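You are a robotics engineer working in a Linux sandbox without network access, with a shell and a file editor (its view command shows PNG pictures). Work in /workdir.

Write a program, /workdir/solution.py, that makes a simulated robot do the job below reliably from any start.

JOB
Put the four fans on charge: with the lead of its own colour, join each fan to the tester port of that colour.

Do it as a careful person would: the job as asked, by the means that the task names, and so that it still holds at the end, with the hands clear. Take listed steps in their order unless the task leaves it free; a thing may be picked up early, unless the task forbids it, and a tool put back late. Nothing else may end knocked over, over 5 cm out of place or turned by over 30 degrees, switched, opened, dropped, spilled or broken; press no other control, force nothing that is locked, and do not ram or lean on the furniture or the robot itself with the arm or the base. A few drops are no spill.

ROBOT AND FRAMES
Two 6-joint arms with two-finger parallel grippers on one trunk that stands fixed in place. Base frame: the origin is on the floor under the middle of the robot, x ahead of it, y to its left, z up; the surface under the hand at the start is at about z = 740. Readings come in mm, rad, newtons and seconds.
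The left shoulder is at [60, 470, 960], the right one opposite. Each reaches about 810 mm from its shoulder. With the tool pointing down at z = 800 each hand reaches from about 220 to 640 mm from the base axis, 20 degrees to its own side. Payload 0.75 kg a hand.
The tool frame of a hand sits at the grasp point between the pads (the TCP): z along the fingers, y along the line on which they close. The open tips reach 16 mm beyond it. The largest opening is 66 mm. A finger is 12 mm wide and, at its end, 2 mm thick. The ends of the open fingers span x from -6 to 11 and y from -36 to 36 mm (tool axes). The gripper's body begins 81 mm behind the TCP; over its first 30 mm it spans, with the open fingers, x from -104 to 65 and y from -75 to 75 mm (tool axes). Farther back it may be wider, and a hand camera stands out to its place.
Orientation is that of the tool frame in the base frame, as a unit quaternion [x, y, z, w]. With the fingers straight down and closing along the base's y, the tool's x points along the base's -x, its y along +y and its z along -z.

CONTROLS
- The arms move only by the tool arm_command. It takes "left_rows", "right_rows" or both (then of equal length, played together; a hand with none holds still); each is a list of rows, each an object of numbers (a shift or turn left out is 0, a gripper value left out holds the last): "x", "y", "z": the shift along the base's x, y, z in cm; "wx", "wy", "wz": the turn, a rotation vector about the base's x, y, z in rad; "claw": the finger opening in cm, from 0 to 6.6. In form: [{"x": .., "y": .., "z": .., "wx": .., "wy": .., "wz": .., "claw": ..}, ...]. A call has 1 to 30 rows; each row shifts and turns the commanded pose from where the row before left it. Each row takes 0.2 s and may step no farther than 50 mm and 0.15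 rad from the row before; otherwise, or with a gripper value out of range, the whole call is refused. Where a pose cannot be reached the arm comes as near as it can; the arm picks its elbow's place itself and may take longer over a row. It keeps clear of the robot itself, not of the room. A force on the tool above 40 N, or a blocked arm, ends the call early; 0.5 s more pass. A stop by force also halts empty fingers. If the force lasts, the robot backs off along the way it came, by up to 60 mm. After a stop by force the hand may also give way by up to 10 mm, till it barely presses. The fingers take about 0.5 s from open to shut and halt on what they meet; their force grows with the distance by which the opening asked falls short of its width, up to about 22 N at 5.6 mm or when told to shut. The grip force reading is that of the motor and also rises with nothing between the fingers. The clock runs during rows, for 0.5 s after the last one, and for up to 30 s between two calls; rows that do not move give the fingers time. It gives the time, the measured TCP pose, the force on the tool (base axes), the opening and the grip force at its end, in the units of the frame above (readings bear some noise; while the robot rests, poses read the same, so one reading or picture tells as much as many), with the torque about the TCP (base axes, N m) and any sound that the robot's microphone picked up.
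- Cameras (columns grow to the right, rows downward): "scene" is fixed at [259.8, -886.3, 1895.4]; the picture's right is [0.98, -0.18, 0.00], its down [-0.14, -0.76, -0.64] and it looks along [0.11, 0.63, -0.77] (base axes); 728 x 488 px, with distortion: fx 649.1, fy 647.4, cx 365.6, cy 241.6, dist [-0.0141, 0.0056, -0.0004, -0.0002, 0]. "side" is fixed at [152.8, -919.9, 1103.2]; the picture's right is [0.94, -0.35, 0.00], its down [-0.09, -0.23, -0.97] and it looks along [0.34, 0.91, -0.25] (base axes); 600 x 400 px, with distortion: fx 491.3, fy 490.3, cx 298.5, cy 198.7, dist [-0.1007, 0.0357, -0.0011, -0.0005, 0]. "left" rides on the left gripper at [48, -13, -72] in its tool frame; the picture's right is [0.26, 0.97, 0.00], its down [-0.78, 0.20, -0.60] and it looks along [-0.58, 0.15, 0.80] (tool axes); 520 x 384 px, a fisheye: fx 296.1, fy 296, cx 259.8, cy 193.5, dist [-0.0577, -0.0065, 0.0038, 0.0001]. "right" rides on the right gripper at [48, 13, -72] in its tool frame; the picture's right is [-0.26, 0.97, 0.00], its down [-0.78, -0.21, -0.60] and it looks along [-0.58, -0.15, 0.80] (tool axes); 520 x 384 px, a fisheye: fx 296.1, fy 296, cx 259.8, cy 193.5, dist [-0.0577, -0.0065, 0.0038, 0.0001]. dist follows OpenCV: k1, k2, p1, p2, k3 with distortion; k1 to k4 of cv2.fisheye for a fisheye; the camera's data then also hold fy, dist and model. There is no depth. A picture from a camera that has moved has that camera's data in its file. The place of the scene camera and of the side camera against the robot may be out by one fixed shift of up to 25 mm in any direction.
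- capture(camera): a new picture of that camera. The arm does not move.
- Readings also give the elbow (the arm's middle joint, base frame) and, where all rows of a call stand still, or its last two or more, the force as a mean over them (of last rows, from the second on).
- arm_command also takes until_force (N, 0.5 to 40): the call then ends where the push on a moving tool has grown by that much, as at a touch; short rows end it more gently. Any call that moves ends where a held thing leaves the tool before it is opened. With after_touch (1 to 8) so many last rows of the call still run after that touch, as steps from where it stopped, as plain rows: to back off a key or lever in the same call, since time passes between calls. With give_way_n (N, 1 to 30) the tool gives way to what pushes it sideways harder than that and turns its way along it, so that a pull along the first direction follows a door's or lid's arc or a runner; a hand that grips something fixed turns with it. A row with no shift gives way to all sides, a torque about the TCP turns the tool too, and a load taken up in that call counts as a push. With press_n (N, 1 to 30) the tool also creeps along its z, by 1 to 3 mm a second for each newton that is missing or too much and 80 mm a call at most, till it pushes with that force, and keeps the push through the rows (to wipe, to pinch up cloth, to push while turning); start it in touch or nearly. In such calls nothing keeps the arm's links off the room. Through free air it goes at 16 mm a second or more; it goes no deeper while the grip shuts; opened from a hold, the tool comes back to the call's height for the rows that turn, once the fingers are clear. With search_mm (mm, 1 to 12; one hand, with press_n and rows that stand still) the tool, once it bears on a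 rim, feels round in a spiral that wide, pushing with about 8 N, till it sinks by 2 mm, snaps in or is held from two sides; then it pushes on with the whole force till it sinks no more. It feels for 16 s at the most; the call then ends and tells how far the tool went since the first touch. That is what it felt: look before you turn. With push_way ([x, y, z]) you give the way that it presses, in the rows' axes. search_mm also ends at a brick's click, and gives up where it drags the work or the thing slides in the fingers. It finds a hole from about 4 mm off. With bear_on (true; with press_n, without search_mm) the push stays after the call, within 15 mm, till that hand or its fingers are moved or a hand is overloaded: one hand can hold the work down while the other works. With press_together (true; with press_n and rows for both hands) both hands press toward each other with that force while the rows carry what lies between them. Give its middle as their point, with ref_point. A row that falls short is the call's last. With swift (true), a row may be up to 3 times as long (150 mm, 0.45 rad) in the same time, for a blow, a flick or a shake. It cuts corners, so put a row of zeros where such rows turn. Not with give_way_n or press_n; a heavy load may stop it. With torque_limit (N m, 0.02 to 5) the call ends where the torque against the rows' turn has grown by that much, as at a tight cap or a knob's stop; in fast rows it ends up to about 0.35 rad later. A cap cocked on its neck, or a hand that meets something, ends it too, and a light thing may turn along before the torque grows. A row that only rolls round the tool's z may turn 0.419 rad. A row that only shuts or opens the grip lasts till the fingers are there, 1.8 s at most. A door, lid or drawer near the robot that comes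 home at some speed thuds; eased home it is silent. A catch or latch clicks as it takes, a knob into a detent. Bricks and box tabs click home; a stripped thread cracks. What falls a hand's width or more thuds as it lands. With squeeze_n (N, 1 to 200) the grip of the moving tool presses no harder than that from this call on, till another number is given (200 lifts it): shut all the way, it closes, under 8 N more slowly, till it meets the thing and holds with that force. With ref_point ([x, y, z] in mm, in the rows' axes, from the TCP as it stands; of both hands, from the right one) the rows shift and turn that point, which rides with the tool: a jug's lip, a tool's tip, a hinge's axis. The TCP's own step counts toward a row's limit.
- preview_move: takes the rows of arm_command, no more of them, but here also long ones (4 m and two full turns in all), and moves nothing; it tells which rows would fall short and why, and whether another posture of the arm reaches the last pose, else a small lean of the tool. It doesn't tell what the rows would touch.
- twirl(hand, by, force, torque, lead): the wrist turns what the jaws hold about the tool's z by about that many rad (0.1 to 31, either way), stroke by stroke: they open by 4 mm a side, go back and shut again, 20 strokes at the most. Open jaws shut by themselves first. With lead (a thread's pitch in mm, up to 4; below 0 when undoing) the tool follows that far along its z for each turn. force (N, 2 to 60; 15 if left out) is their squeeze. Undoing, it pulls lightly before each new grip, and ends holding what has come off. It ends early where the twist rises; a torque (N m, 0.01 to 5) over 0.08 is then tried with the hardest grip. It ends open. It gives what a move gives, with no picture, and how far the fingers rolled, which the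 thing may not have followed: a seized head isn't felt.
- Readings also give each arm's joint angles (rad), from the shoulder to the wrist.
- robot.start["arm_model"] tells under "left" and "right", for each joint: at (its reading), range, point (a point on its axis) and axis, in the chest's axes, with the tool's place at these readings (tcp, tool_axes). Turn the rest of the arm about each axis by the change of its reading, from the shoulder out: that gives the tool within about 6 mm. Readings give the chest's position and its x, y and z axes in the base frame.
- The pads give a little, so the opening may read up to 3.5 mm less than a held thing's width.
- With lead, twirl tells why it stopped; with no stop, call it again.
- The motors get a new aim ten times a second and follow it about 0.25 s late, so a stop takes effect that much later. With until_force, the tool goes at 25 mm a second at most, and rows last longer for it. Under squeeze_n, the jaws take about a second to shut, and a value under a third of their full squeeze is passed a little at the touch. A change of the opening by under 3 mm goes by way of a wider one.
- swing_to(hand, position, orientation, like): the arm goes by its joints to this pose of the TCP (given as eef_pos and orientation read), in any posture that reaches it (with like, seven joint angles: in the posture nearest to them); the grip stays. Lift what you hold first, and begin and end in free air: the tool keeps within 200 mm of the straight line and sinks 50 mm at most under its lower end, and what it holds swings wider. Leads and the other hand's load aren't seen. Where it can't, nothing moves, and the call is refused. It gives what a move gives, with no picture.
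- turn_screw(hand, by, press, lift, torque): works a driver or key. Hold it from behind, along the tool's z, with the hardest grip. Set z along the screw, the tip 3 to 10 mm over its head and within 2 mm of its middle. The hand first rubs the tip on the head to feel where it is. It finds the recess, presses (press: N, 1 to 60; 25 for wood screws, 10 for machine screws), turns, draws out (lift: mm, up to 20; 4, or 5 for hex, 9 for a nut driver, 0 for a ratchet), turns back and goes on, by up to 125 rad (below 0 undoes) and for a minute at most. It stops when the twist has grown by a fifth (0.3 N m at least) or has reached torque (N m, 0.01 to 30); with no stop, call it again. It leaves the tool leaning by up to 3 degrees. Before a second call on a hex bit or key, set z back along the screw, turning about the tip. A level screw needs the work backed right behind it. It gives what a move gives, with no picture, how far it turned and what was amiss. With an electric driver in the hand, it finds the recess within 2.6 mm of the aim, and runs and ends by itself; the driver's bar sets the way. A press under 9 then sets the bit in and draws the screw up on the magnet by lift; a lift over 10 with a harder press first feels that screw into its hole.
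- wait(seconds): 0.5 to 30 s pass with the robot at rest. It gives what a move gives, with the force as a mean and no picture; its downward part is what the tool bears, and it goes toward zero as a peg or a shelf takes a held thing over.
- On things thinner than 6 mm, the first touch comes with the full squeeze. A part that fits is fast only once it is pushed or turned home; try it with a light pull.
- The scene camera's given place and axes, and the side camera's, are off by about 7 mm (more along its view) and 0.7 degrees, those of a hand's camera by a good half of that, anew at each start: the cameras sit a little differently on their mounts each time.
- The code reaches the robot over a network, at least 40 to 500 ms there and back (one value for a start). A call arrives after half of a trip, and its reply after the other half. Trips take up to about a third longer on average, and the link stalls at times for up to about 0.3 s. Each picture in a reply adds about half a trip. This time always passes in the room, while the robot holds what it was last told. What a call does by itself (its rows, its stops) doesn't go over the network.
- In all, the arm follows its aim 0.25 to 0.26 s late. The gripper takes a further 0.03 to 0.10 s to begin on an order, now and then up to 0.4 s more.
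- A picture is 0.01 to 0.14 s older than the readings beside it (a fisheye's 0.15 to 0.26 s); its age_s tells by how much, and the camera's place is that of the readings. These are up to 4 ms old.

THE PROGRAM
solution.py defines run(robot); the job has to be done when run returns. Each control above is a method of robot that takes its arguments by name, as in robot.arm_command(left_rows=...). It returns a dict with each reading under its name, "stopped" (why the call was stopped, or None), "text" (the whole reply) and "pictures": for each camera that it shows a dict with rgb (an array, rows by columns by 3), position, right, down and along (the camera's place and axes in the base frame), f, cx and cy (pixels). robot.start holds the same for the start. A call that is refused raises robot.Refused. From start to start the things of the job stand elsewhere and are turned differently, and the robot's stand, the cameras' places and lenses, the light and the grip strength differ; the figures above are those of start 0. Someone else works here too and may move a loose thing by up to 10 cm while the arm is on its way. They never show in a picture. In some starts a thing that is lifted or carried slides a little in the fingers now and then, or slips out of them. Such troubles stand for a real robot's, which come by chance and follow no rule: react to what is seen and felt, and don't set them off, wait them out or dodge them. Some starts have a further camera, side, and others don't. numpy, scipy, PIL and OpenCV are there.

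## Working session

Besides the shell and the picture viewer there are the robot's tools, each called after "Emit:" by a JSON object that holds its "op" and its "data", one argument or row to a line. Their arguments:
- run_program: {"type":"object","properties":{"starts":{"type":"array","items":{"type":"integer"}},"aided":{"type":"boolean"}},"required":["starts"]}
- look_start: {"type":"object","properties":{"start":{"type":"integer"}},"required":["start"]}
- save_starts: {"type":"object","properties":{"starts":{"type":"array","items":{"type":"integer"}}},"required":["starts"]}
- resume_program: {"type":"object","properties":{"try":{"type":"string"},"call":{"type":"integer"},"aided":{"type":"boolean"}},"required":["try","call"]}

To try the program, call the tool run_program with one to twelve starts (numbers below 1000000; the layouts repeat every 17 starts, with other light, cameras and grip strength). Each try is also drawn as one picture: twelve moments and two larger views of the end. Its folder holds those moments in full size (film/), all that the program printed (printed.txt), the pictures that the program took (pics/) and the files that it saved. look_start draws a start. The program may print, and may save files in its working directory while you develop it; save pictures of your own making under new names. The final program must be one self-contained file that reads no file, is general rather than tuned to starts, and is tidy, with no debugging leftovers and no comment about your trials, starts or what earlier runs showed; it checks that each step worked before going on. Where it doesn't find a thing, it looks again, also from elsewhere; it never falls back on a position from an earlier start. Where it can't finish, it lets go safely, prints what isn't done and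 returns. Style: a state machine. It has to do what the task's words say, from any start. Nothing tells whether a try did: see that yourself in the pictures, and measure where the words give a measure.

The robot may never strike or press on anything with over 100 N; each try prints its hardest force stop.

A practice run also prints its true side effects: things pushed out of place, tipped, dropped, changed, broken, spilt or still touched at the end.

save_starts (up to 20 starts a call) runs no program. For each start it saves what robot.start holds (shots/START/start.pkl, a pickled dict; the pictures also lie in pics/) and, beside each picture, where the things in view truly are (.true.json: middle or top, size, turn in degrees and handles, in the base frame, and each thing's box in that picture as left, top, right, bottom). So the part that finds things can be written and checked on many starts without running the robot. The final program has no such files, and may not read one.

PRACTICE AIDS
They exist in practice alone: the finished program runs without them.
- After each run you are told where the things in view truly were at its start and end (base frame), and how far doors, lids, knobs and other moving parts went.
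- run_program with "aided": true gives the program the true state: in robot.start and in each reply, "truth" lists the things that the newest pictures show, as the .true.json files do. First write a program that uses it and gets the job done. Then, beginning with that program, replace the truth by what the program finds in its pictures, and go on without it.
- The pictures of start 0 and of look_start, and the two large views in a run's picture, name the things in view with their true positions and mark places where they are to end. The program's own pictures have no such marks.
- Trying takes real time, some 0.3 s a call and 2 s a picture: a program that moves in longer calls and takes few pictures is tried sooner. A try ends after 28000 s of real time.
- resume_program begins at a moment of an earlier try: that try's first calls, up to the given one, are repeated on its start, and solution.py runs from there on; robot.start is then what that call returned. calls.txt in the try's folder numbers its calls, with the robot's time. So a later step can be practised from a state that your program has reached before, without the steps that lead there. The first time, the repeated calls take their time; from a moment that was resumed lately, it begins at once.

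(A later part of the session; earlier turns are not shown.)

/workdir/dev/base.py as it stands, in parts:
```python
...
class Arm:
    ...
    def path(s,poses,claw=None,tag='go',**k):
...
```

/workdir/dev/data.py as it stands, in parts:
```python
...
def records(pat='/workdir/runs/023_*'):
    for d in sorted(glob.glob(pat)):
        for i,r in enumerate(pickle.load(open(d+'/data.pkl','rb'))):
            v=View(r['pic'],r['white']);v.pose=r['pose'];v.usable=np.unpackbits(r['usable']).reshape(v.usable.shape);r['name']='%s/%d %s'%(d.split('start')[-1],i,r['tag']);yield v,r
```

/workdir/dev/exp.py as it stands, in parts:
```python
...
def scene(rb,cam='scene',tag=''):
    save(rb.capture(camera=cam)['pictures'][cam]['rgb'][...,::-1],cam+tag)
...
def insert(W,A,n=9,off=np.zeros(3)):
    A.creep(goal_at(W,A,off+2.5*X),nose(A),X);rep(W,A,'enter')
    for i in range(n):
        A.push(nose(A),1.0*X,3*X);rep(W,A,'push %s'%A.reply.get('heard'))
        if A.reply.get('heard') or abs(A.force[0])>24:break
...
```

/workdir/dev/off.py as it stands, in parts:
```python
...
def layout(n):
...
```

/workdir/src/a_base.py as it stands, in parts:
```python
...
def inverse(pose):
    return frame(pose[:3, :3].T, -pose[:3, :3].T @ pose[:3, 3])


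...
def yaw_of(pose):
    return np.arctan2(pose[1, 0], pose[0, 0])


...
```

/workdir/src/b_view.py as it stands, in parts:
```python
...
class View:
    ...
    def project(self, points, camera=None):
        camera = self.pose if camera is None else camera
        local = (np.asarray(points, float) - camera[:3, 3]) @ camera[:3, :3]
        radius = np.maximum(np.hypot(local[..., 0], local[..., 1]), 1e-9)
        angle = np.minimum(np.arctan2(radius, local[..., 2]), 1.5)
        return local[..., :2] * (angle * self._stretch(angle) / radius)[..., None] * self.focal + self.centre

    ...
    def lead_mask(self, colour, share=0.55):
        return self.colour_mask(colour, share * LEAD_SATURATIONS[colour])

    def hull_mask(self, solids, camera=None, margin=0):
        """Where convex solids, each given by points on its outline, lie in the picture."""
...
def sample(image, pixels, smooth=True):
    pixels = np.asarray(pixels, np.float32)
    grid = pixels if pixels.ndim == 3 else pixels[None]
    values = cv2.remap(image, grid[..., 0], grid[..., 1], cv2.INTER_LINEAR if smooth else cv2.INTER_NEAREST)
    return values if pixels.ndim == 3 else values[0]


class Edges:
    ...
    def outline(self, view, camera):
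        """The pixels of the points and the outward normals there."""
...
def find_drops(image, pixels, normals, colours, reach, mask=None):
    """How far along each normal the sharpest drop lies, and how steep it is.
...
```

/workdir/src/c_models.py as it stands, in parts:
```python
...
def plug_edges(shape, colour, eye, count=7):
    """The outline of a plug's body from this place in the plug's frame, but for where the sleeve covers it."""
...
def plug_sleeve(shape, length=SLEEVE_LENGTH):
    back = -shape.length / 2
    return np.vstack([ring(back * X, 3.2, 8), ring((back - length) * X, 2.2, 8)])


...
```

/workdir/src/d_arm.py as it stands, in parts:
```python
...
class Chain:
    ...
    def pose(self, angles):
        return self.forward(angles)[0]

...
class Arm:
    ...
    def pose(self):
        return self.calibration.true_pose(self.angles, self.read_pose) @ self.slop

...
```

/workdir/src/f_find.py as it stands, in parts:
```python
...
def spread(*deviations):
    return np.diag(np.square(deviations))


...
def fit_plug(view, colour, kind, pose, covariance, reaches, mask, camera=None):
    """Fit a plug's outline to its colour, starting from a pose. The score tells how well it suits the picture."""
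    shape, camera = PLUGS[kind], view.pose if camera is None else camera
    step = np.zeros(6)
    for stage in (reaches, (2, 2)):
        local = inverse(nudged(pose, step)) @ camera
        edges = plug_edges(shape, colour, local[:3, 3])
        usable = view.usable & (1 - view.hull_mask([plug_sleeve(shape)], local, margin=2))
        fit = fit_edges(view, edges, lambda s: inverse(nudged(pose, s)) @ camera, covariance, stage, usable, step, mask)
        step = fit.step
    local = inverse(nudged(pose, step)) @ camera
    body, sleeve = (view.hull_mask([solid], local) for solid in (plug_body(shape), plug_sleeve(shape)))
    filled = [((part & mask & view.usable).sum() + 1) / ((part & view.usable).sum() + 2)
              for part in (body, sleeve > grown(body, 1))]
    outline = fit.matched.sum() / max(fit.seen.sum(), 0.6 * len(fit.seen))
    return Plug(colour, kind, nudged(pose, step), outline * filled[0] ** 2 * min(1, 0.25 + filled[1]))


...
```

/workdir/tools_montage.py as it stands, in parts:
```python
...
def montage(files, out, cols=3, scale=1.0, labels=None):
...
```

```bash
cd /workdir && cat dev/exp.py dev/lib.py dev/off.py dev/data.py dev/t13.py dev/t20.py; cat solution.py; cat tools_montage.py
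```

```text
import sys;sys.path.insert(0,'/workdir/dev')
from lib import *
import os,time
N=[0]
def save(im,tag):
    os.makedirs('dbg',exist_ok=True);N[0]+=1;cv2.imwrite('dbg/%03d_%s.png'%(N[0],tag),im)
def P(p):
    e=Rotation.from_matrix(p[:3,:3]).as_euler('ZYX',degrees=True);return '%s ypr%s'%(p[:3,3].round(1),e.round(1))
def scene(rb,cam='scene',tag=''):
    save(rb.capture(camera=cam)['pictures'][cam]['rgb'][...,::-1],cam+tag)
def checkpoint(W,name,**extra):
    rb=W.robot;W.robot=None
    for a in W.arms.values():a.robot=None
    pickle.dump((W.__dict__,{k:a.__dict__ for k,a in W.arms.items()},extra) and dict(w={k:v for k,v in W.__dict__.items() if k!='arms'},a={k:{n:(dict(v.__dict__,chain=None) if n=='calibration' else v) for n,v in a.__dict__.items() if n!='chain'} for k,a in W.arms.items()},ch={k:a.chain.__dict__ for k,a in W.arms.items()},x=extra),open('/workdir/dev/ck_%s.pkl'%name,'wb'))
    W.robot=rb
    for a in W.arms.values():a.robot=rb
    print('CHECKPOINT',name,'calls',len(rb.log)-1,'clock',rb.log[-1][2].get('clock'))
def restore(rb,name,cls=None):
    d=pickle.load(open('/workdir/dev/ck_%s.pkl'%name,'rb'));cls=cls or Worker;W=cls.__new__(cls);W.__dict__.update(d['w']);W.robot=rb;W.arms={}
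    for k,ad in d['a'].items():
        a=Arm.__new__(Arm);a.__dict__.update(ad);a.robot=rb;a.chain=Chain.__new__(Chain);a.chain.__dict__.update(d['ch'][k])
        c=Calibration.__new__(Calibration);c.__dict__.update(ad['calibration']);c.chain=a.chain;a.calibration=c;W.arms[k]=a
    return W,d['x']
def tracked(W,A,tag='trk',plugs=(),show=True,**k):
    v=A.look();p0=v.pose;ok=W.track(A,v,**k);st=step_to(v.pose,p0)
    print(tag,'track',ok,v.fit.matched.sum(),v.fit.seen.sum(),st[:3],np.degrees(st[3:]))
    v.im=overlay(v,v.edges,v.pose,v.fit,2);v.plugs=[]
    for c in plugs:
        for p in find_plugs(v,c): draw_plug(v.im,v,p,2);v.plugs.append(p);print('  ',p.colour,p.kind,P(p.pose),round(p.score,2))
    if show:save(v.im,tag)
    return v
def grasp(W,A,colour,kind,place,yaw,lean=LEAN,fwd=0.):
    sh=PLUGS[kind];pose=lying(place,yaw,sh);A.slop=np.eye(4)
    def tp(pose,z,back=0):return hand_pose(np.r_[pose[:2,3],z]+(fwd-back)*heading(yaw_of(pose)),yaw_of(pose),lean)
    A.move(tp(pose,110,10),tp(pose,35,5),opening=34,rest=1)
    v=A.look();p=fit_plug(v,colour,kind,pose,spread(4,4,2,.02,.02,.1),(10,6,3));im=bgr(v,2);draw_plug(im,v,p,2);save(im,'hover');print('hover',P(p.pose),p.score)
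    pose=p.pose;z0=pose[2,3]-sh.height/2
    A.move(tp(pose,10+z0));print(' at10',A.tip,A.force)
    g=tp(pose,z0-1);A.move(g);print(' down',A.tip,carry(g,TIP),A.force)
    v=A.look();p=fit_plug(v,colour,kind,pose,spread(2,2,2,.02,.02,.1),(6,3));im=bgr(v,2);draw_plug(im,v,p,2);save(im,'down');print('down',P(p.pose),p.score)
    A.grip(0,rest=3);print(' shut',A.opening,A.reply[A.side+'_finger_force'],A.tip,A.force)
    A.held=inverse(A.pose)@p.pose;A.what=(colour,kind)
    held(W,A,'shut')
    A.move(shifted(A.pose,(0,0,40)),rest=1);held(W,A,'lifted')
def held(W,A,tag,v=None):
    v=v or A.look();colour,kind=A.what;R=hand_pose((0,0,0),0,LEAN)
    p0=R@A.held;p0[2,3]=PLUGS[kind].height/2+.2
    p=fit_plug(v,colour,kind,p0,spread(2,1,.02,.02,.08,.03),(6,3),camera=R@A.mount)
    q=fit_plug(v,colour,kind,p.pose,spread(2,1,2,.02,.08,.03),(3,),camera=R@A.mount);print('   free',P(q.pose),round(q.score,2))
    im=getattr(v,'im',None);im=bgr(v,2) if im is None else im;draw_plug(im,v,p,2,R@A.mount);save(im,tag)
    A.held=inverse(R)@p.pose;print(tag,'held',P(p.pose),round(p.score,2),'w',A.opening,'F',A.force);return v
def socket(W,colour,kind):
    return np.array([0,PORT_YS[W.port_colours.index(colour)],PORT_Z] if kind=='wide' else [HANDLE_XS[0],FAN_YS[W.fan_colours.index(colour)],SOCKET_Z])
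def nose(A): return carry(A.held,(14+PLUGS[A.what[1]].shell,0,0))
def goal_at(W,A,off):
    sh=PLUGS[A.what[1]];return frame(place=socket(W,*A.what)+off-(14+sh.shell)*X)@inverse(A.held)
def err(W,A): return carry(A.pose,nose(A))-socket(W,*A.what)
def rep(W,A,tag): print(tag,'nose',err(W,A),P(A.pose@A.held).split('ypr')[1],'F',A.force,'w',A.opening,A.reply['stopped'])
def tr(rb,name):
    return [(x['centre'],x['yaw'],x['tilt']) for x in rb.log[-1][2].get('truth',[]) if x['name']==name]
def step(A,d):
    R=(A.read_pose@inverse(A.pose))[:3,:3];return A.play([shifted(A.command,R@np.array(d,float))])
def approach(W,A,off=np.zeros(3),first=True):
    g=lambda x:goal_at(W,A,np.array([x,0,0])+off)
    A.run_up(g(-24),-20*X);rep(W,A,'runup')
    A.creep(g(-13),nose(A),X);rep(W,A,'c13')
    held(W,A,'near',tracked(W,A,show=False));rep(W,A,'seen')
    A.creep(g(-6),nose(A),X);rep(W,A,'c6')
    A.creep(g(-2.5),nose(A),X);rep(W,A,'c2')
def insert(W,A,n=9,off=np.zeros(3)):
    A.creep(goal_at(W,A,off+2.5*X),nose(A),X);rep(W,A,'enter')
    for i in range(n):
        A.push(nose(A),1.0*X,3*X);rep(W,A,'push %s'%A.reply.get('heard'))
        if A.reply.get('heard') or abs(A.force[0])>24:break
def release(W,A):
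    A.relax();rep(W,A,'relax');A.grip(28);rep(W,A,'open')
    A.move(shifted(A.pose,(-12,0,25)),shifted(A.pose,(-40,0,70)),rest=1)
def fan_shift(W,A,v,colour):
    e=bench_edges(v.pose[:3,3],W.port_colours,[c if c==colour else None for c in W.fan_colours])
    e.items=[i for i in e.items if i[5].split()[0] in('handle','socket','head')];e.done()
    s=socket(W,colour,'narrow');F=frame(place=s);sh=PLUGS['narrow']
    us=v.usable&(1-v.hull_mask([plug_body(sh),plug_sleeve(sh,40)],inverse(A.held)@A.mount,margin=3))
    fit=fit_edges(v,e,lambda st:F@inverse(nudged(F,st))@v.pose,spread(1.5,1.5,.5,.02,.03,.03),(6,4,2,2),us)
    print('   fan',fit.step[:3],np.degrees(fit.step[3:]),fit.matched.sum(),fit.seen.sum());return fit.step[:3]
def travel(W,A,goal,height=170,opening=None,load=None,rest=1):
    t=time.process_time();path=W.room.route(A,goal,A.opening if opening is None else opening,height,load)
    if path is None: print('NO ROUTE',P(goal));return False
    A.slop=np.eye(4);ok=A.follow(path,opening=opening,rest=rest)
    print(' travel',len(path),'plan %.1fs'%(time.process_time()-t),ok,'q',A.angles,'miss',step_to(goal,A.pose)[:3],'dq4 %.2f'%(A.angles[3]-path[-1][3]));return ok
def truth_plugs(W,reply):
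    out={}
    for t in reply.get('truth',[]):
        if t['name'].endswith('plug'):
            c,k=t['name'].split()[:2];yaw=np.radians(t['yaw']+90);b=W.true_bench
            out[c,k]=frame(turn(yaw*Z),np.array(t['centre'])-b+1.5*heading(yaw))
    return out
def quiet():
    sys.stdout=open('out.txt','w',buffering=1)
import glob,sys
sys.path.insert(0,'/workdir')
for _f in sorted(glob.glob('/workdir/src/*.py')):
    exec(compile(open(_f).read(),_f,'exec'))
np.set_printoptions(precision=2,suppress=True,linewidth=200)
import pickle
from tools_montage import montage
def bgr(view,sc=1): return cv2.resize(np.clip(view.image[...,::-1]*190,0,255).astype(np.uint8),None,fx=sc,fy=sc,interpolation=cv2.INTER_CUBIC)
def dots(im,px,sc,col,r=1):
    for u in px: cv2.circle(im,tuple(np.round((u+.5)*sc-.5).astype(int).tolist()),r,col,-1)
def overlay(view,edges,cam,fit,sc=2,im=None):
    im=bgr(view,sc) if im is None else im;px=edges.outline(view,cam)[0]
    dots(im,px[fit.matched],sc,(0,255,0));dots(im,px[fit.seen&~fit.matched],sc,(0,0,255));return im
class Rec:
    def __init__(s,robot): s.r=robot;s.start=robot.start;s.Refused=robot.Refused;s.log=[('start',{},robot.start)]
    def __getattr__(s,n):
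        def f(**k):
            r=getattr(s.r,n)(**k);s.log.append((n,k,r));return r
        return f
    def dump(s): pickle.dump(s.log,open('log.pkl','wb'))
def draw_plug(im,view,p,sc,cam=None):
    cam=view.pose if cam is None else cam
    loc=inverse(p.pose)@cam;sh=PLUGS[p.kind]
    dots(im,plug_edges(sh,p.colour,loc[:3,3]).outline(view,loc)[0],sc,(0,0,255))
    u=(view.project([[20,0,0],[40,0,0]],loc)*sc).astype(int);cv2.line(im,tuple(u[0].tolist()),tuple(u[1].tolist()),(0,255,255),1)
    cv2.putText(im,'%s%.2f'%(p.kind[0],p.score),tuple(u[1].tolist()),0,.45,(255,255,255))
from exp import *
import json
class Fake:
    def __init__(s,n): s.start=pickle.load(open('/workdir/shots/%d/start.pkl'%n,'rb'))
def truth_of(things):
    fans=[t['centre'] for t in things if t['name']=='hand fan']
    return fans
def layout(n):
    T={}
    for f in glob.glob('/workdir/shots/%d/pics/*.true.json'%n):
        for t in json.load(open(f))['things']:
            T[t['name']+(str(t['centre'][1]) if t['name']=='hand fan' else '')]=t
    fans=[t['centre'] for k,t in T.items() if k.startswith('hand fan')]
    b=np.array([round(np.mean(fans,0)[0])-93.3,round(np.mean(fans,0)[1]/50)*50,740])
    plugs={}
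    for k,t in T.items():
        if k.endswith('plug'):
            c,kind=k.split()[:2];yaw=np.radians(t['yaw']+90)
            plugs[c,kind]=lying(np.array(t['centre'])-b+1.5*heading(yaw),yaw,PLUGS[kind])
    return b,plugs
PORTS=['green','purple','blue','yellow'];FANS=['purple','green','yellow','blue']
def sock(c,k): return seated_pose(k,PORT_YS[PORTS.index(c)] if k=='wide' else FAN_YS[FANS.index(c)])
def put(a,pose):
    a.angles=a.posture_for(pose);a.read_pose=a.chain.pose(a.angles);a.command=a.read_pose
from exp import *
def records(pat='/workdir/runs/023_*'):
    for d in sorted(glob.glob(pat)):
        for i,r in enumerate(pickle.load(open(d+'/data.pkl','rb'))):
            v=View(r['pic'],r['white']);v.pose=r['pose'];v.usable=np.unpackbits(r['usable']).reshape(v.usable.shape);r['name']='%s/%d %s'%(d.split('start')[-1],i,r['tag']);yield v,r
from off import *
for n in range(17):
    rb=Fake(n);b,plugs=layout(n);arms={s:Arm(rb,s) for s in('left','right')}
    for a in arms.values():a.calibration.reset(b)
    room=Room(STAND_EDGE-b[0]);out=[];t0=time.time()
    if n==0:
        for a in arms.values():
            g=hand_pose((-50,a.sign*200,30),.4,.5,.1)
            for q in a.chain.solutions(inverse(a.calibration.bench)@g):print(q,step_to(a.calibration.true_pose(q),g))
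    for (c,k),p in sorted(plugs.items()):
        s=''
        for side,a in arms.items():
            ins=hand_pose(sock(c,k)[:3,3]+(3,0,-4.5),0,LEAN);q=a.posture_for(ins)
            g=room.plugging_grip(a,p,32)
            f=None if g else room.any_grip(a,p,28)
            s+=side[0].upper()+('I' if q is not None else '-')+('G%.1f'%g.cost if g else 'f%.1f'%f.cost if f else '-')+' '
        out.append('%s%s %s'%(c[0],k[0],s))
    print(n,b[:2],'|'.join(out),round(time.time()-t0,1))
from data import *
import collections
from multiprocessing import Pool
def crop(v,pose,ps,txt):
    sc=max(1,int(np.linalg.norm(pose[:3,3]-v.pose[:3,3])/60));im=bgr(v,sc)
    for p in ps:draw_plug(im,v,p,sc)
    u=(v.project(pose[:3,3])*sc).astype(int);im=cv2.copyMakeBorder(im,300,300,300,300,0)[u[1]+170:u[1]+430,u[0]+170:u[0]+430].copy()
    if im.shape[:2]!=(260,260):im=np.zeros((260,260,3),np.uint8)
    cv2.putText(im,txt,(2,252),0,.4,(255,255,255));return im
def one(a):
    v,r=a;out=[];free=v.usable&(1-v.hull_mask(bench_solids(),margin=2));t=time.time()
    for c in HUES:
        ps=find_plugs(v,c);used=set()
        for (cc,k),p in r['truth'].items():
            if cc!=c:continue
            m=v.hull_mask([carry(p,plug_body(PLUGS[k]))]);u=v.project(p[:3,3])
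            vis=(m&free).sum()/max(m.sum(),1)*(0<u[0]<520 and 0<u[1]<384);dist=np.linalg.norm(p[:3,3]-v.pose[:3,3])
            i=min(range(len(ps)),key=lambda i:np.linalg.norm(step_to(ps[i].pose,p)[:2]),default=None)
            if i is not None and np.linalg.norm(step_to(ps[i].pose,p)[:2])<14:
                used.add(i);d=step_to(ps[i].pose,p);res='ok' if ps[i].kind==k and abs(d[5])<.25 else 'dir' if abs(d[5])>=.25 else 'kind'
                out.append((res,dist,vis,ps[i].score,d,crop(v,p,ps,'%s %s %s'%(r['name'][:6],k,res)) if res!='ok' or ps[i].score<.6 else None))
            elif vis>.7 and dist<2.3*v.pose[2,3]:out.append(('miss',dist,vis,0,None,crop(v,p,ps,'%s %s miss'%(r['name'][:6],k))))
        for i,q in enumerate(ps):
            if i not in used:out.append(('false',np.linalg.norm(q.pose[:3,3]-v.pose[:3,3]),1,q.score,None,crop(v,q.pose,[q],'%s false'%r['name'][:6])))
    return out,time.time()-t
if __name__=='__main__':
    cv2.setNumThreads(1)
    with Pool(2) as pool:R=pool.map(one,list(records()),4)
    print('time',np.mean([t for _,t in R]));R=[x for o,_ in R for x in o]
    for lo,hi in((0,170),(170,300),(300,400),(400,900)):
        S=[x for x in R if lo<x[1]<=hi];ok=[x for x in S if x[0]=='ok']
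        print(lo,hi,dict(collections.Counter(x[0] for x in S)),'score',np.percentile([x[3] for x in ok],[5,25,50]),'mean',np.mean([x[4] for x in ok],0),'sd',np.std([x[4] for x in ok],0))
    bad=sorted([x for x in R if x[5] is not None],key=lambda x:x[1]);print(len(bad));montage([x[5] for x in bad[:35]],'v/m.png',7,1,labels=['%d %.2f'%(x[1],x[2]) for x in bad[:35]])
import sys;sys.path.insert(0,'/workdir/dev')
from exp import *
import re
def run(robot):
  quiet();A=Arm(robot,'right');c=A.chain;base=A.command
  def prev(qs):
    A.command=base;rows=[];p=base
    for q in qs:
        g=c.pose(np.array(q));s=step_to(g,p);p=g
        rows.append(dict(zip(("x","y","z","wx","wy","wz"),map(float,np.r_[s[:3]/10,s[3:]]))))
    r=robot.preview_move(right_rows=rows);return r['text']
  first=True
  for name,a,b in (('A0',[.45,.29,2.02,0,.43,0],[.43,.02,2.62,0,-.2,0]),('A1',[.45,.29,2.02,-.45,.43,0],[.43,.02,2.62,-.45,-.2,.4]),
     ('C0',[.45,.45,2.0,0,.4,0],[.45,.45,2.0,0,-.3,0]),('C1',[.45,.45,2.0,.5,.4,0],[.45,.45,2.0,.5,-.3,0]),('C2',[.45,.45,2.0,1.2,.4,-1],[.45,.45,2.0,1.2,-.3,-1]),
     ('D0',[.45,.2,2.45,0,.4,0],[.45,.2,2.45,0,-.3,0]),('D1',[.45,.2,2.45,.5,.4,0],[.45,.2,2.45,.5,-.3,0]),
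     ('E',[.45,.45,2.0,1,.2,-1],[.45,.45,2.0,-1,-.2,1]),('F',[.45,.45,2.0,1,.05,-1],[.45,.45,2.0,-1,.05,1]),('G',[.45,.45,2.0,1,.15,-1],[.45,.45,2.0,-1,.15,1]),('H',[.45,.29,2.02,0,.9,0],[.43,.02,2.62,0,.3,0])):
    for n in (3,6,12,24):
        t=prev(list(np.linspace(a,b,n+1)))
        if first:print(t);first=False
        print(name,n,' '.join(l for l in t.split('\n') if not l.startswith(('left_','right_','clock','chest')))[:330])
import cv2, numpy as np, sys
def montage(files, out, cols=3, scale=1.0, labels=None):
    ims=[cv2.imread(f) if isinstance(f,str) else f for f in files]
    ims=[i if i is not None else np.zeros((10,10,3),np.uint8) for i in ims]
    if scale!=1: ims=[cv2.resize(i,None,fx=scale,fy=scale,interpolation=cv2.INTER_CUBIC if scale>1 else cv2.INTER_AREA) for i in ims]
    h=max(i.shape[0] for i in ims); w=max(i.shape[1] for i in ims)
    rows=(len(ims)+cols-1)//cols
    M=np.zeros((rows*h,cols*w,3),np.uint8)
    for k,i in enumerate(ims):
        r,c=divmod(k,cols); M[r*h:r*h+i.shape[0],c*w:c*w+i.shape[1]]=i
        t=labels[k] if labels else (files[k][-30:] if isinstance(files[k],str) else str(k))
        cv2.putText(M,t,(c*w+3,r*h+14),cv2.FONT_HERSHEY_SIMPLEX,0.45,(0,0,255),1)
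    cv2.imwrite(out,M)
if __name__=='__main__':
    montage(sys.argv[4:],sys.argv[1],int(sys.argv[2]),float(sys.argv[3]))
```

```bash
cd /workdir && ls shots shots/0/pics && python - <<'E'
import sys;sys.path.insert(0,'dev')
from off import *
for n in range(17):
    b,pl=layout(n)
    print(n,b[:2],' | '.join('%s%s %d,%d,%d'%(c[0],k[0],p[0,3],p[1,3],np.degrees(yaw_of(p))) for (c,k),p in sorted(pl.items())))
ims=[cv2.imread(glob.glob('shots/%d/pics/*scene.png'%n)[0])[60:440,120:660] for n in (0,1,2,3,6,7)]
montage(ims,'v/m.png',3,1.1,labels=list('012367'))
E
```

```text
shots:
0
1
10
11
12
13
14
15
16
2
3
4
5
6
7
8
9

shots/0/pics:
000_left.json
000_left.png
000_left.true.json
000_right.json
000_right.png
000_right.true.json
000_scene.json
000_scene.png
000_scene.true.json
000_side.json
000_side.png
000_side.true.json
0 [461.7   0. ] bn 145,-434,-28 | bw 168,-392,-28 | gn 79,285,34 | gw 53,325,34 | pn -24,370,4 | pw -26,418,4 | yn -61,-189,38 | yw -90,-150,38
1 [461.7  50. ] bn 110,-406,26 | bw 90,-363,26 | gn 171,143,38 | gw 147,182,43 | pn -65,360,-2 | pw -62,408,-2 | yn -90,-202,-19 | yw -73,-157,-19
2 [461.7  50. ] bn 122,-428,39 | bw 93,-390,39 | gn 151,200,-25 | gw 173,243,-25 | pn -17,396,37 | pw -45,435,37 | yn -25,-255,14 | yw -36,-208,14
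3 [461.7  50. ] bn 74,-431,-38 | bw 104,-393,-35 | gn 150,165,-24 | gw 170,209,-24 | pn 28,400,-32 | pw 54,440,-32 | yn 32,-262,-12 | yw 41,-248,-13
4 [461.7  50. ] bn 29,-414,25 | bw 9,-370,25 | gn 157,273,8 | gw 151,321,8 | pn 146,376,4 | pw 144,424,4 | yn -47,-306,-29 | yw -22,-265,-29
5 [461.7   0. ] bn 94,-397,23 | bw 76,-352,23 | gn -59,123,3 | gw -60,171,3 | pn -54,287,-6 | pw -47,335,-6 | yn 138,-268,-25 | yw 160,-225,-25
6 [361.7  50. ] bn 91,-415,0 | bw 92,-367,0 | gn 56,273,13 | gw 46,320,13 | pn 164,318,18 | pw 150,364,18 | yn 28,-298,25 | yw 9,-254,25
7 [411.7 150. ] bn 122,-335,-5 | bw 127,-287,-5 | gn 124,305,-4 | gw 129,353,-4 | pn 11,370,-34 | pw 39,409,-34 | yn -16,-286,29 | yw -39,-244,29
8 [461.7   0. ] bn -17,-439,-20 | bw 0,-394,-20 | gn -55,161,-32 | gw -29,201,-32 | pn 121,355,26 | pw 100,398,26 | yn 126,-333,-10 | yw 135,-286,-10
9 [461.7 100. ] bn -47,-434,37 | bw -75,-395,37 | gn -60,126,-10 | gw -50,173,-10 | pn 98,364,-14 | pw 110,411,-14 | yn 18,-296,16 | yw 6,-250,16
10 [461.7   0. ] bn 31,-429,13 | bw 21,-382,13 | gn -68,233,-1 | gw -66,281,-1 | pn 81,394,12 | pw 72,441,12 | yn 143,-313,20 | yw 128,-268,20
11 [461.7 100. ] bn 107,-363,14 | bw 97,-316,14 | gn -65,133,-4 | gw -60,181,-4 | pn 43,375,-20 | pw 61,420,-20 | yn -56,-215,18 | yw -70,-169,18
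12 [461.7 100. ] bn 166,-345,20 | bw 151,-300,20 | gn -56,227,-20 | gw -38,272,-20 | pn 57,356,14 | pw 47,403,14 | yn 13,-281,28 | yw -8,-238,28
13 [461.7   0. ] bn -39,-440,-38 | bw -8,-403,-38 | gn 171,237,16 | gw 159,284,16 | pn 117,393,32 | pw 93,434,32 | yn 60,-317,-39 | yw 92,-280,-39
14 [461.7 -50. ] bn -10,-410,10 | bw -17,-363,10 | gn -34,222,-20 | gw -16,267,-20 | pn 133,336,-37 | pw 163,374,-37 | yn 103,-291,-35 | yw 131,-252,-35
15 [461.7 100. ] bn 113,-415,-8 | bw 126,-365,-14 | gn -79,268,-21 | gw -61,312,-21 | pn 127,284,-35 | pw 156,322,-35 | yn 140,-318,36 | yw 113,-278,35
16 [461.7   0. ] bn 158,-336,38 | bw 130,-298,38 | gn -40,264,25 | gw -60,307,25 | pn 85,401,-2 | pw 88,449,-2 | yn -45,-288,-20 | yw -28,-243,-20
```

View /workdir/v/m.png

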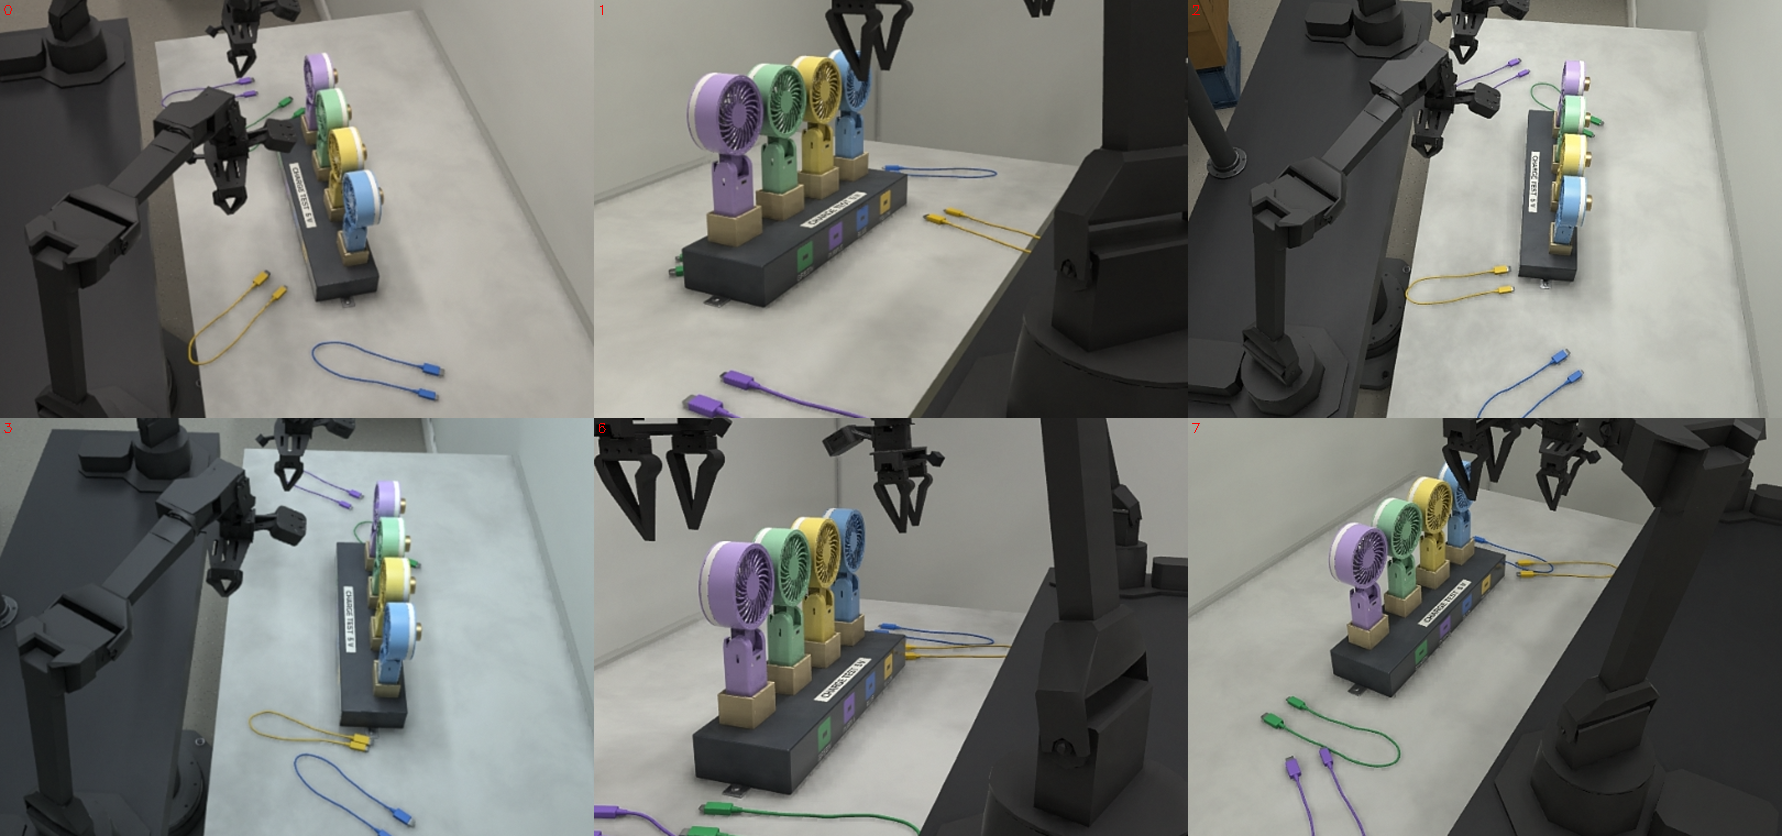

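```bash
cd /workdir && ls runs/019_start0 runs/019_start0/pics runs/019_start0/dbg | head -60; tail -30 runs/019_start0/printed.txt | cut -c1-200
```

```text
runs/019_start0:
calls.txt
dbg
film
film.png
log.pkl
pics
printed.txt
solution.py

runs/019_start0/dbg:
001_near.png
002_in.png
003_near.png
004_in.png
005_near.png
006_in.png
007_near.png
008_in.png
009_near.png
010_in.png
011_near.png
012_in.png
013_near.png
014_in.png
015_near.png
016_in.png
017_near.png
018_in.png
019_near.png
020_in.png

runs/019_start0/pics:
117_right.json
117_right.png
120_right.json
120_right.png
129_right.json
129_right.png
141_right.json
141_right.png
150_right.json
150_right.png
160_right.json
160_right.png
169_right.json
169_right.png
181_right.json
181_right.png
190_right.json
190_right.png
201_right.json
201_right.png
209_right.json
209_right.png
220_right.json
220_right.png
230_right.json
230_right.png
240_right.json
push [ 1.1  2.9 -4.3] [-23.2  -6.7   1.1] None
push [ 1.4  3.4 -4.8] [-26.3  -5.8   2.6] None
push [ 2.3  3.3 -5.1] [-22.8  -2.2   0.8] None
trk track True 60 70 [ 0.2 -0.4  0.8] [-0.  -0.1  0.1]
   free [-2.2 -0.   3.6] ypr[ 1.7 -5.3  1.1] 0.61
in held [-3.2  0.1  4.3] ypr[ 1.7 -4.5  1.1] 0.61 w 12.1 F [-22.8  -2.2   0.8]
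   fan [ 2.5 -0.   0.7] [-0.4  0.5 -0.1] 10 12
RES [ 0.   0.  -1.6] False [-1.1  3.7 -4.1] [([508.0, -155.0, 867.0], -91.0, 92)]
===== [0 0 0]
trk track True 65 69 [ 0.2  0.5 -0.4] [ 0.1  0.  -0. ]
   free [-3.2 -0.1  4. ] ypr[ 0.4 -4.3  1.5] 0.67
near held [-3.6  0.1  4.3] ypr[ 1.1 -3.8  1.4] 0.67 w 12.1 F [-5.  -4.3 -0.7]
   fan [-0.8  0.3  0.3] [0.5 0.9 0.6] 10 11
before [-2. -0. -1.] [-5.5 -3.6  0.1]
enter [1.7 1.4 0. ] [-7.7 -4.8  1.6] None
push [2.2 1.6 0.1] [-11.3  -4.1   1.4] None
push [3.5 1.4 0.1] [-10.1  -1.5   1.1] None
push [ 4.5  1.  -0.1] [-16.2  -3.6   1.6] None
push [ 7.5  0.4 -0.1] [-15.8  -2.3   0.3] snap
trk track True 57 72 [ 0.1 -0.3  0.2] [ 0.1 -0.  -0.1]
   free [-2.2  0.   3.6] ypr[ 1.6 -4.7  1.2] 0.57
in held [-3.5  0.4  4.3] ypr[ 1.4 -4.1  1.1] 0.35 w 12.1 F [-15.8  -2.3   0.3]
   fan [-0.2  0.8  0. ] [0.2 0.1 0.6] 4 6
RES [0 0 0] True [ 7.1 -0.   0.6] [([513.0, -158.0, 872.0], -92.0, 90)]
 pull [6.5 0.5 0.2] [2.1 1.9 3.8]
 pull [ 5.2  0.5 -0.2] [6.2 1.9 4.7]
 pull [ 3.4  0.7 -0.2] [ 7.9 -0.5  4.7]
 pull [2.  0.7 0. ] [ 9.3 -1.5  2.8]
 pull [1.1 0.9 0.1] [13.7 -2.   3.8]
 pull [-19.4  15.7  -7.2] [ 2.3  2.6 -0.2]
```

```bash
cd /workdir && python tools_montage.py v/m.png 2 0.8 runs/019_start0/dbg/019_near.png runs/019_start0/dbg/020_in.png
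```

```text
(no output)
```

View /workdir/v/m.png

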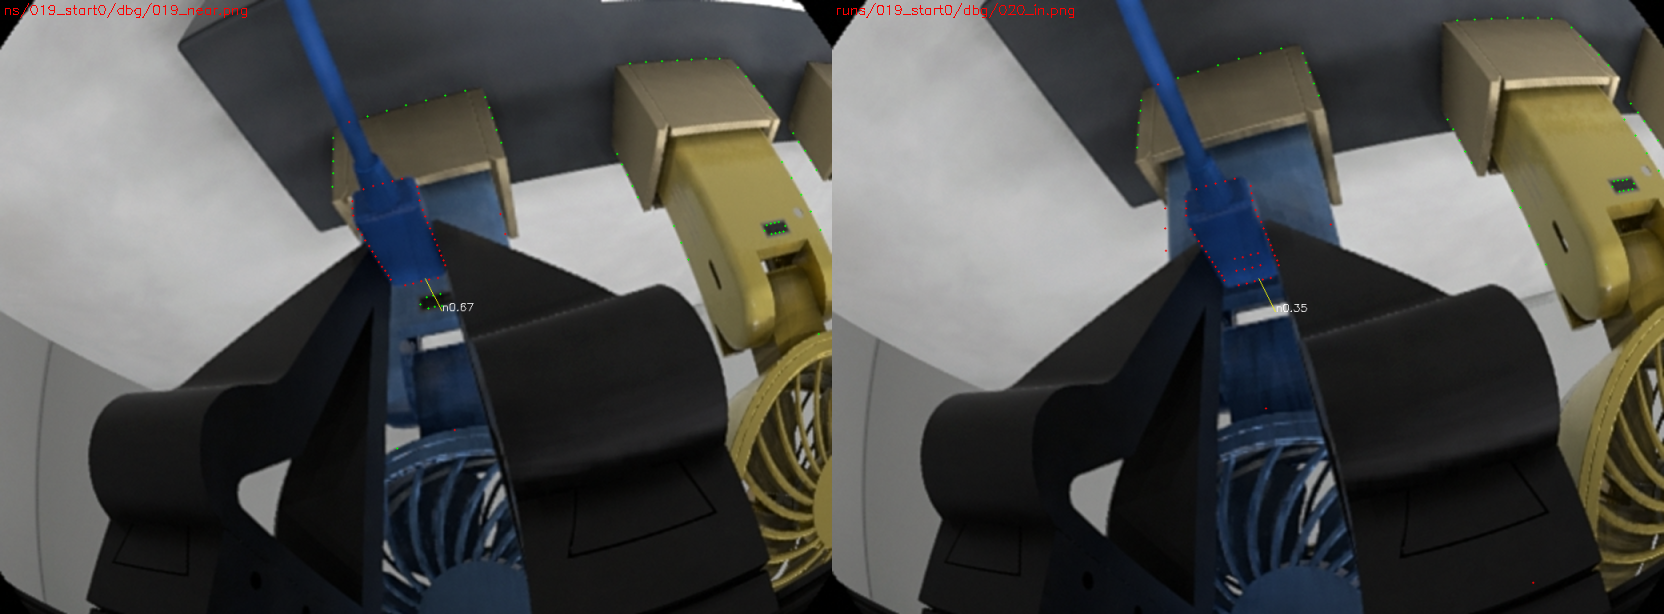

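```bash
cd /workdir && cat > dev/t21.py <<'E'
from data import *
import lib
res={}
recs=[(v,r) for v,r in records()]
for kind in PLUGS:
    rows=[]
    for v,r in recs:
        for (c,k),p in r['truth'].items():
            if k!=kind or np.linalg.norm(p[:3,3]-v.pose[:3,3])>175:continue
            u=v.project(p[:3,3])
            if not(60<u[0]<460 and 40<u[1]<330):continue
            mask=v.lead_mask(c)
            q=fit_plug(v,c,k,p,spread(3,3,1.2,.02,.02,.12),(6,3),mask)
            if q.score<.6:continue
            loc=inverse(q.pose)@v.pose;sh=PLUGS[k];e=plug_edges(sh,c,loc[:3,3]);px,n=e.outline(v,loc)
            us=v.usable&(1-v.hull_mask([plug_sleeve(sh)],loc,margin=2))
            off,st=find_drops(v.image,px,n,e.colour,5,mask);ok=(sample(us,px,False)>0)&(st>.022)
            sc=np.linalg.norm(loc[:3,3])/296
            f=lambda m:np.median(off[ok&m])*sc if (ok&m).sum()>1 else np.nan
            rows.append([f((e.group=='y')&(e.outward[:,0]>0)),f((e.group=='y')&(e.outward[:,0]<0)),f((e.group=='x')&(e.outward[:,1]>0)),f((e.group=='x')&(e.outward[:,1]<0)),f(e.group=='z'),q.pose[2,3]])
    print(kind,len(rows),'front back left right vertical z',np.nanmedian(rows,0),np.nanmean(rows,0))
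E
python dev/t21.py
```

```text
wide 48 front back left right vertical z [-0.01 -0.05 -0.    0.   -0.03  3.21] [-0.02 -0.08  0.01  0.01 -0.04  3.31]
narrow 51 front back left right vertical z [-0.01   nan  0.01  0.   -0.06  3.42] [ 0.     nan  0.02  0.01 -0.08  3.52]/workdir/dev/t21.py:21: RuntimeWarning: All-NaN slice encountered
  print(kind,len(rows),'front back left right vertical z',np.nanmedian(rows,0),np.nanmean(rows,0))
/workdir/dev/t21.py:21: RuntimeWarning: Mean of empty slice
  print(kind,len(rows),'front back left right vertical z',np.nanmedian(rows,0),np.nanmean(rows,0))
```

```bash
cd /workdir && sed -i 's/outline \* filled\[0\] \*\* 2 \* min/outline * min(1, filled[0] \/ 0.85) ** 2 * min/' src/f_find.py && grep -n "filled\[0\]" src/f_find.py && python dev/t20.py
```

```text
117:    return Plug(colour, kind, nudged(pose, step), outline * min(1, filled[0] / 0.85) ** 2 * min(1, 0.25 + filled[1]))
time 0.31380390634342115
0 170 {'ok': 117} score [0.65 0.94 0.97] mean [ 0.26 -0.04 -0.59  0.    0.01  0.  ] sd [1.4  1.11 0.96 0.01 0.01 0.01]
170 300 {'ok': 66, 'kind': 3} score [0.64 0.8  0.91] mean [-0.79  0.13 -0.08  0.    0.    0.  ] sd [1.84 1.44 1.08 0.01 0.01 0.02]
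300 400 {'ok': 57, 'kind': 1} score [0.71 0.85 0.97] mean [-1.54 -0.5   0.08  0.    0.    0.  ] sd [1.67 1.26 0.4  0.   0.   0.01]
400 900 {'kind': 4, 'ok': 11, 'miss': 2, 'dir': 1} score [0.55 0.68 0.79] mean [ 0.05  0.06  0.25 -0.   -0.   -0.01] sd [1.47 2.24 0.58 0.   0.   0.01]
21
```

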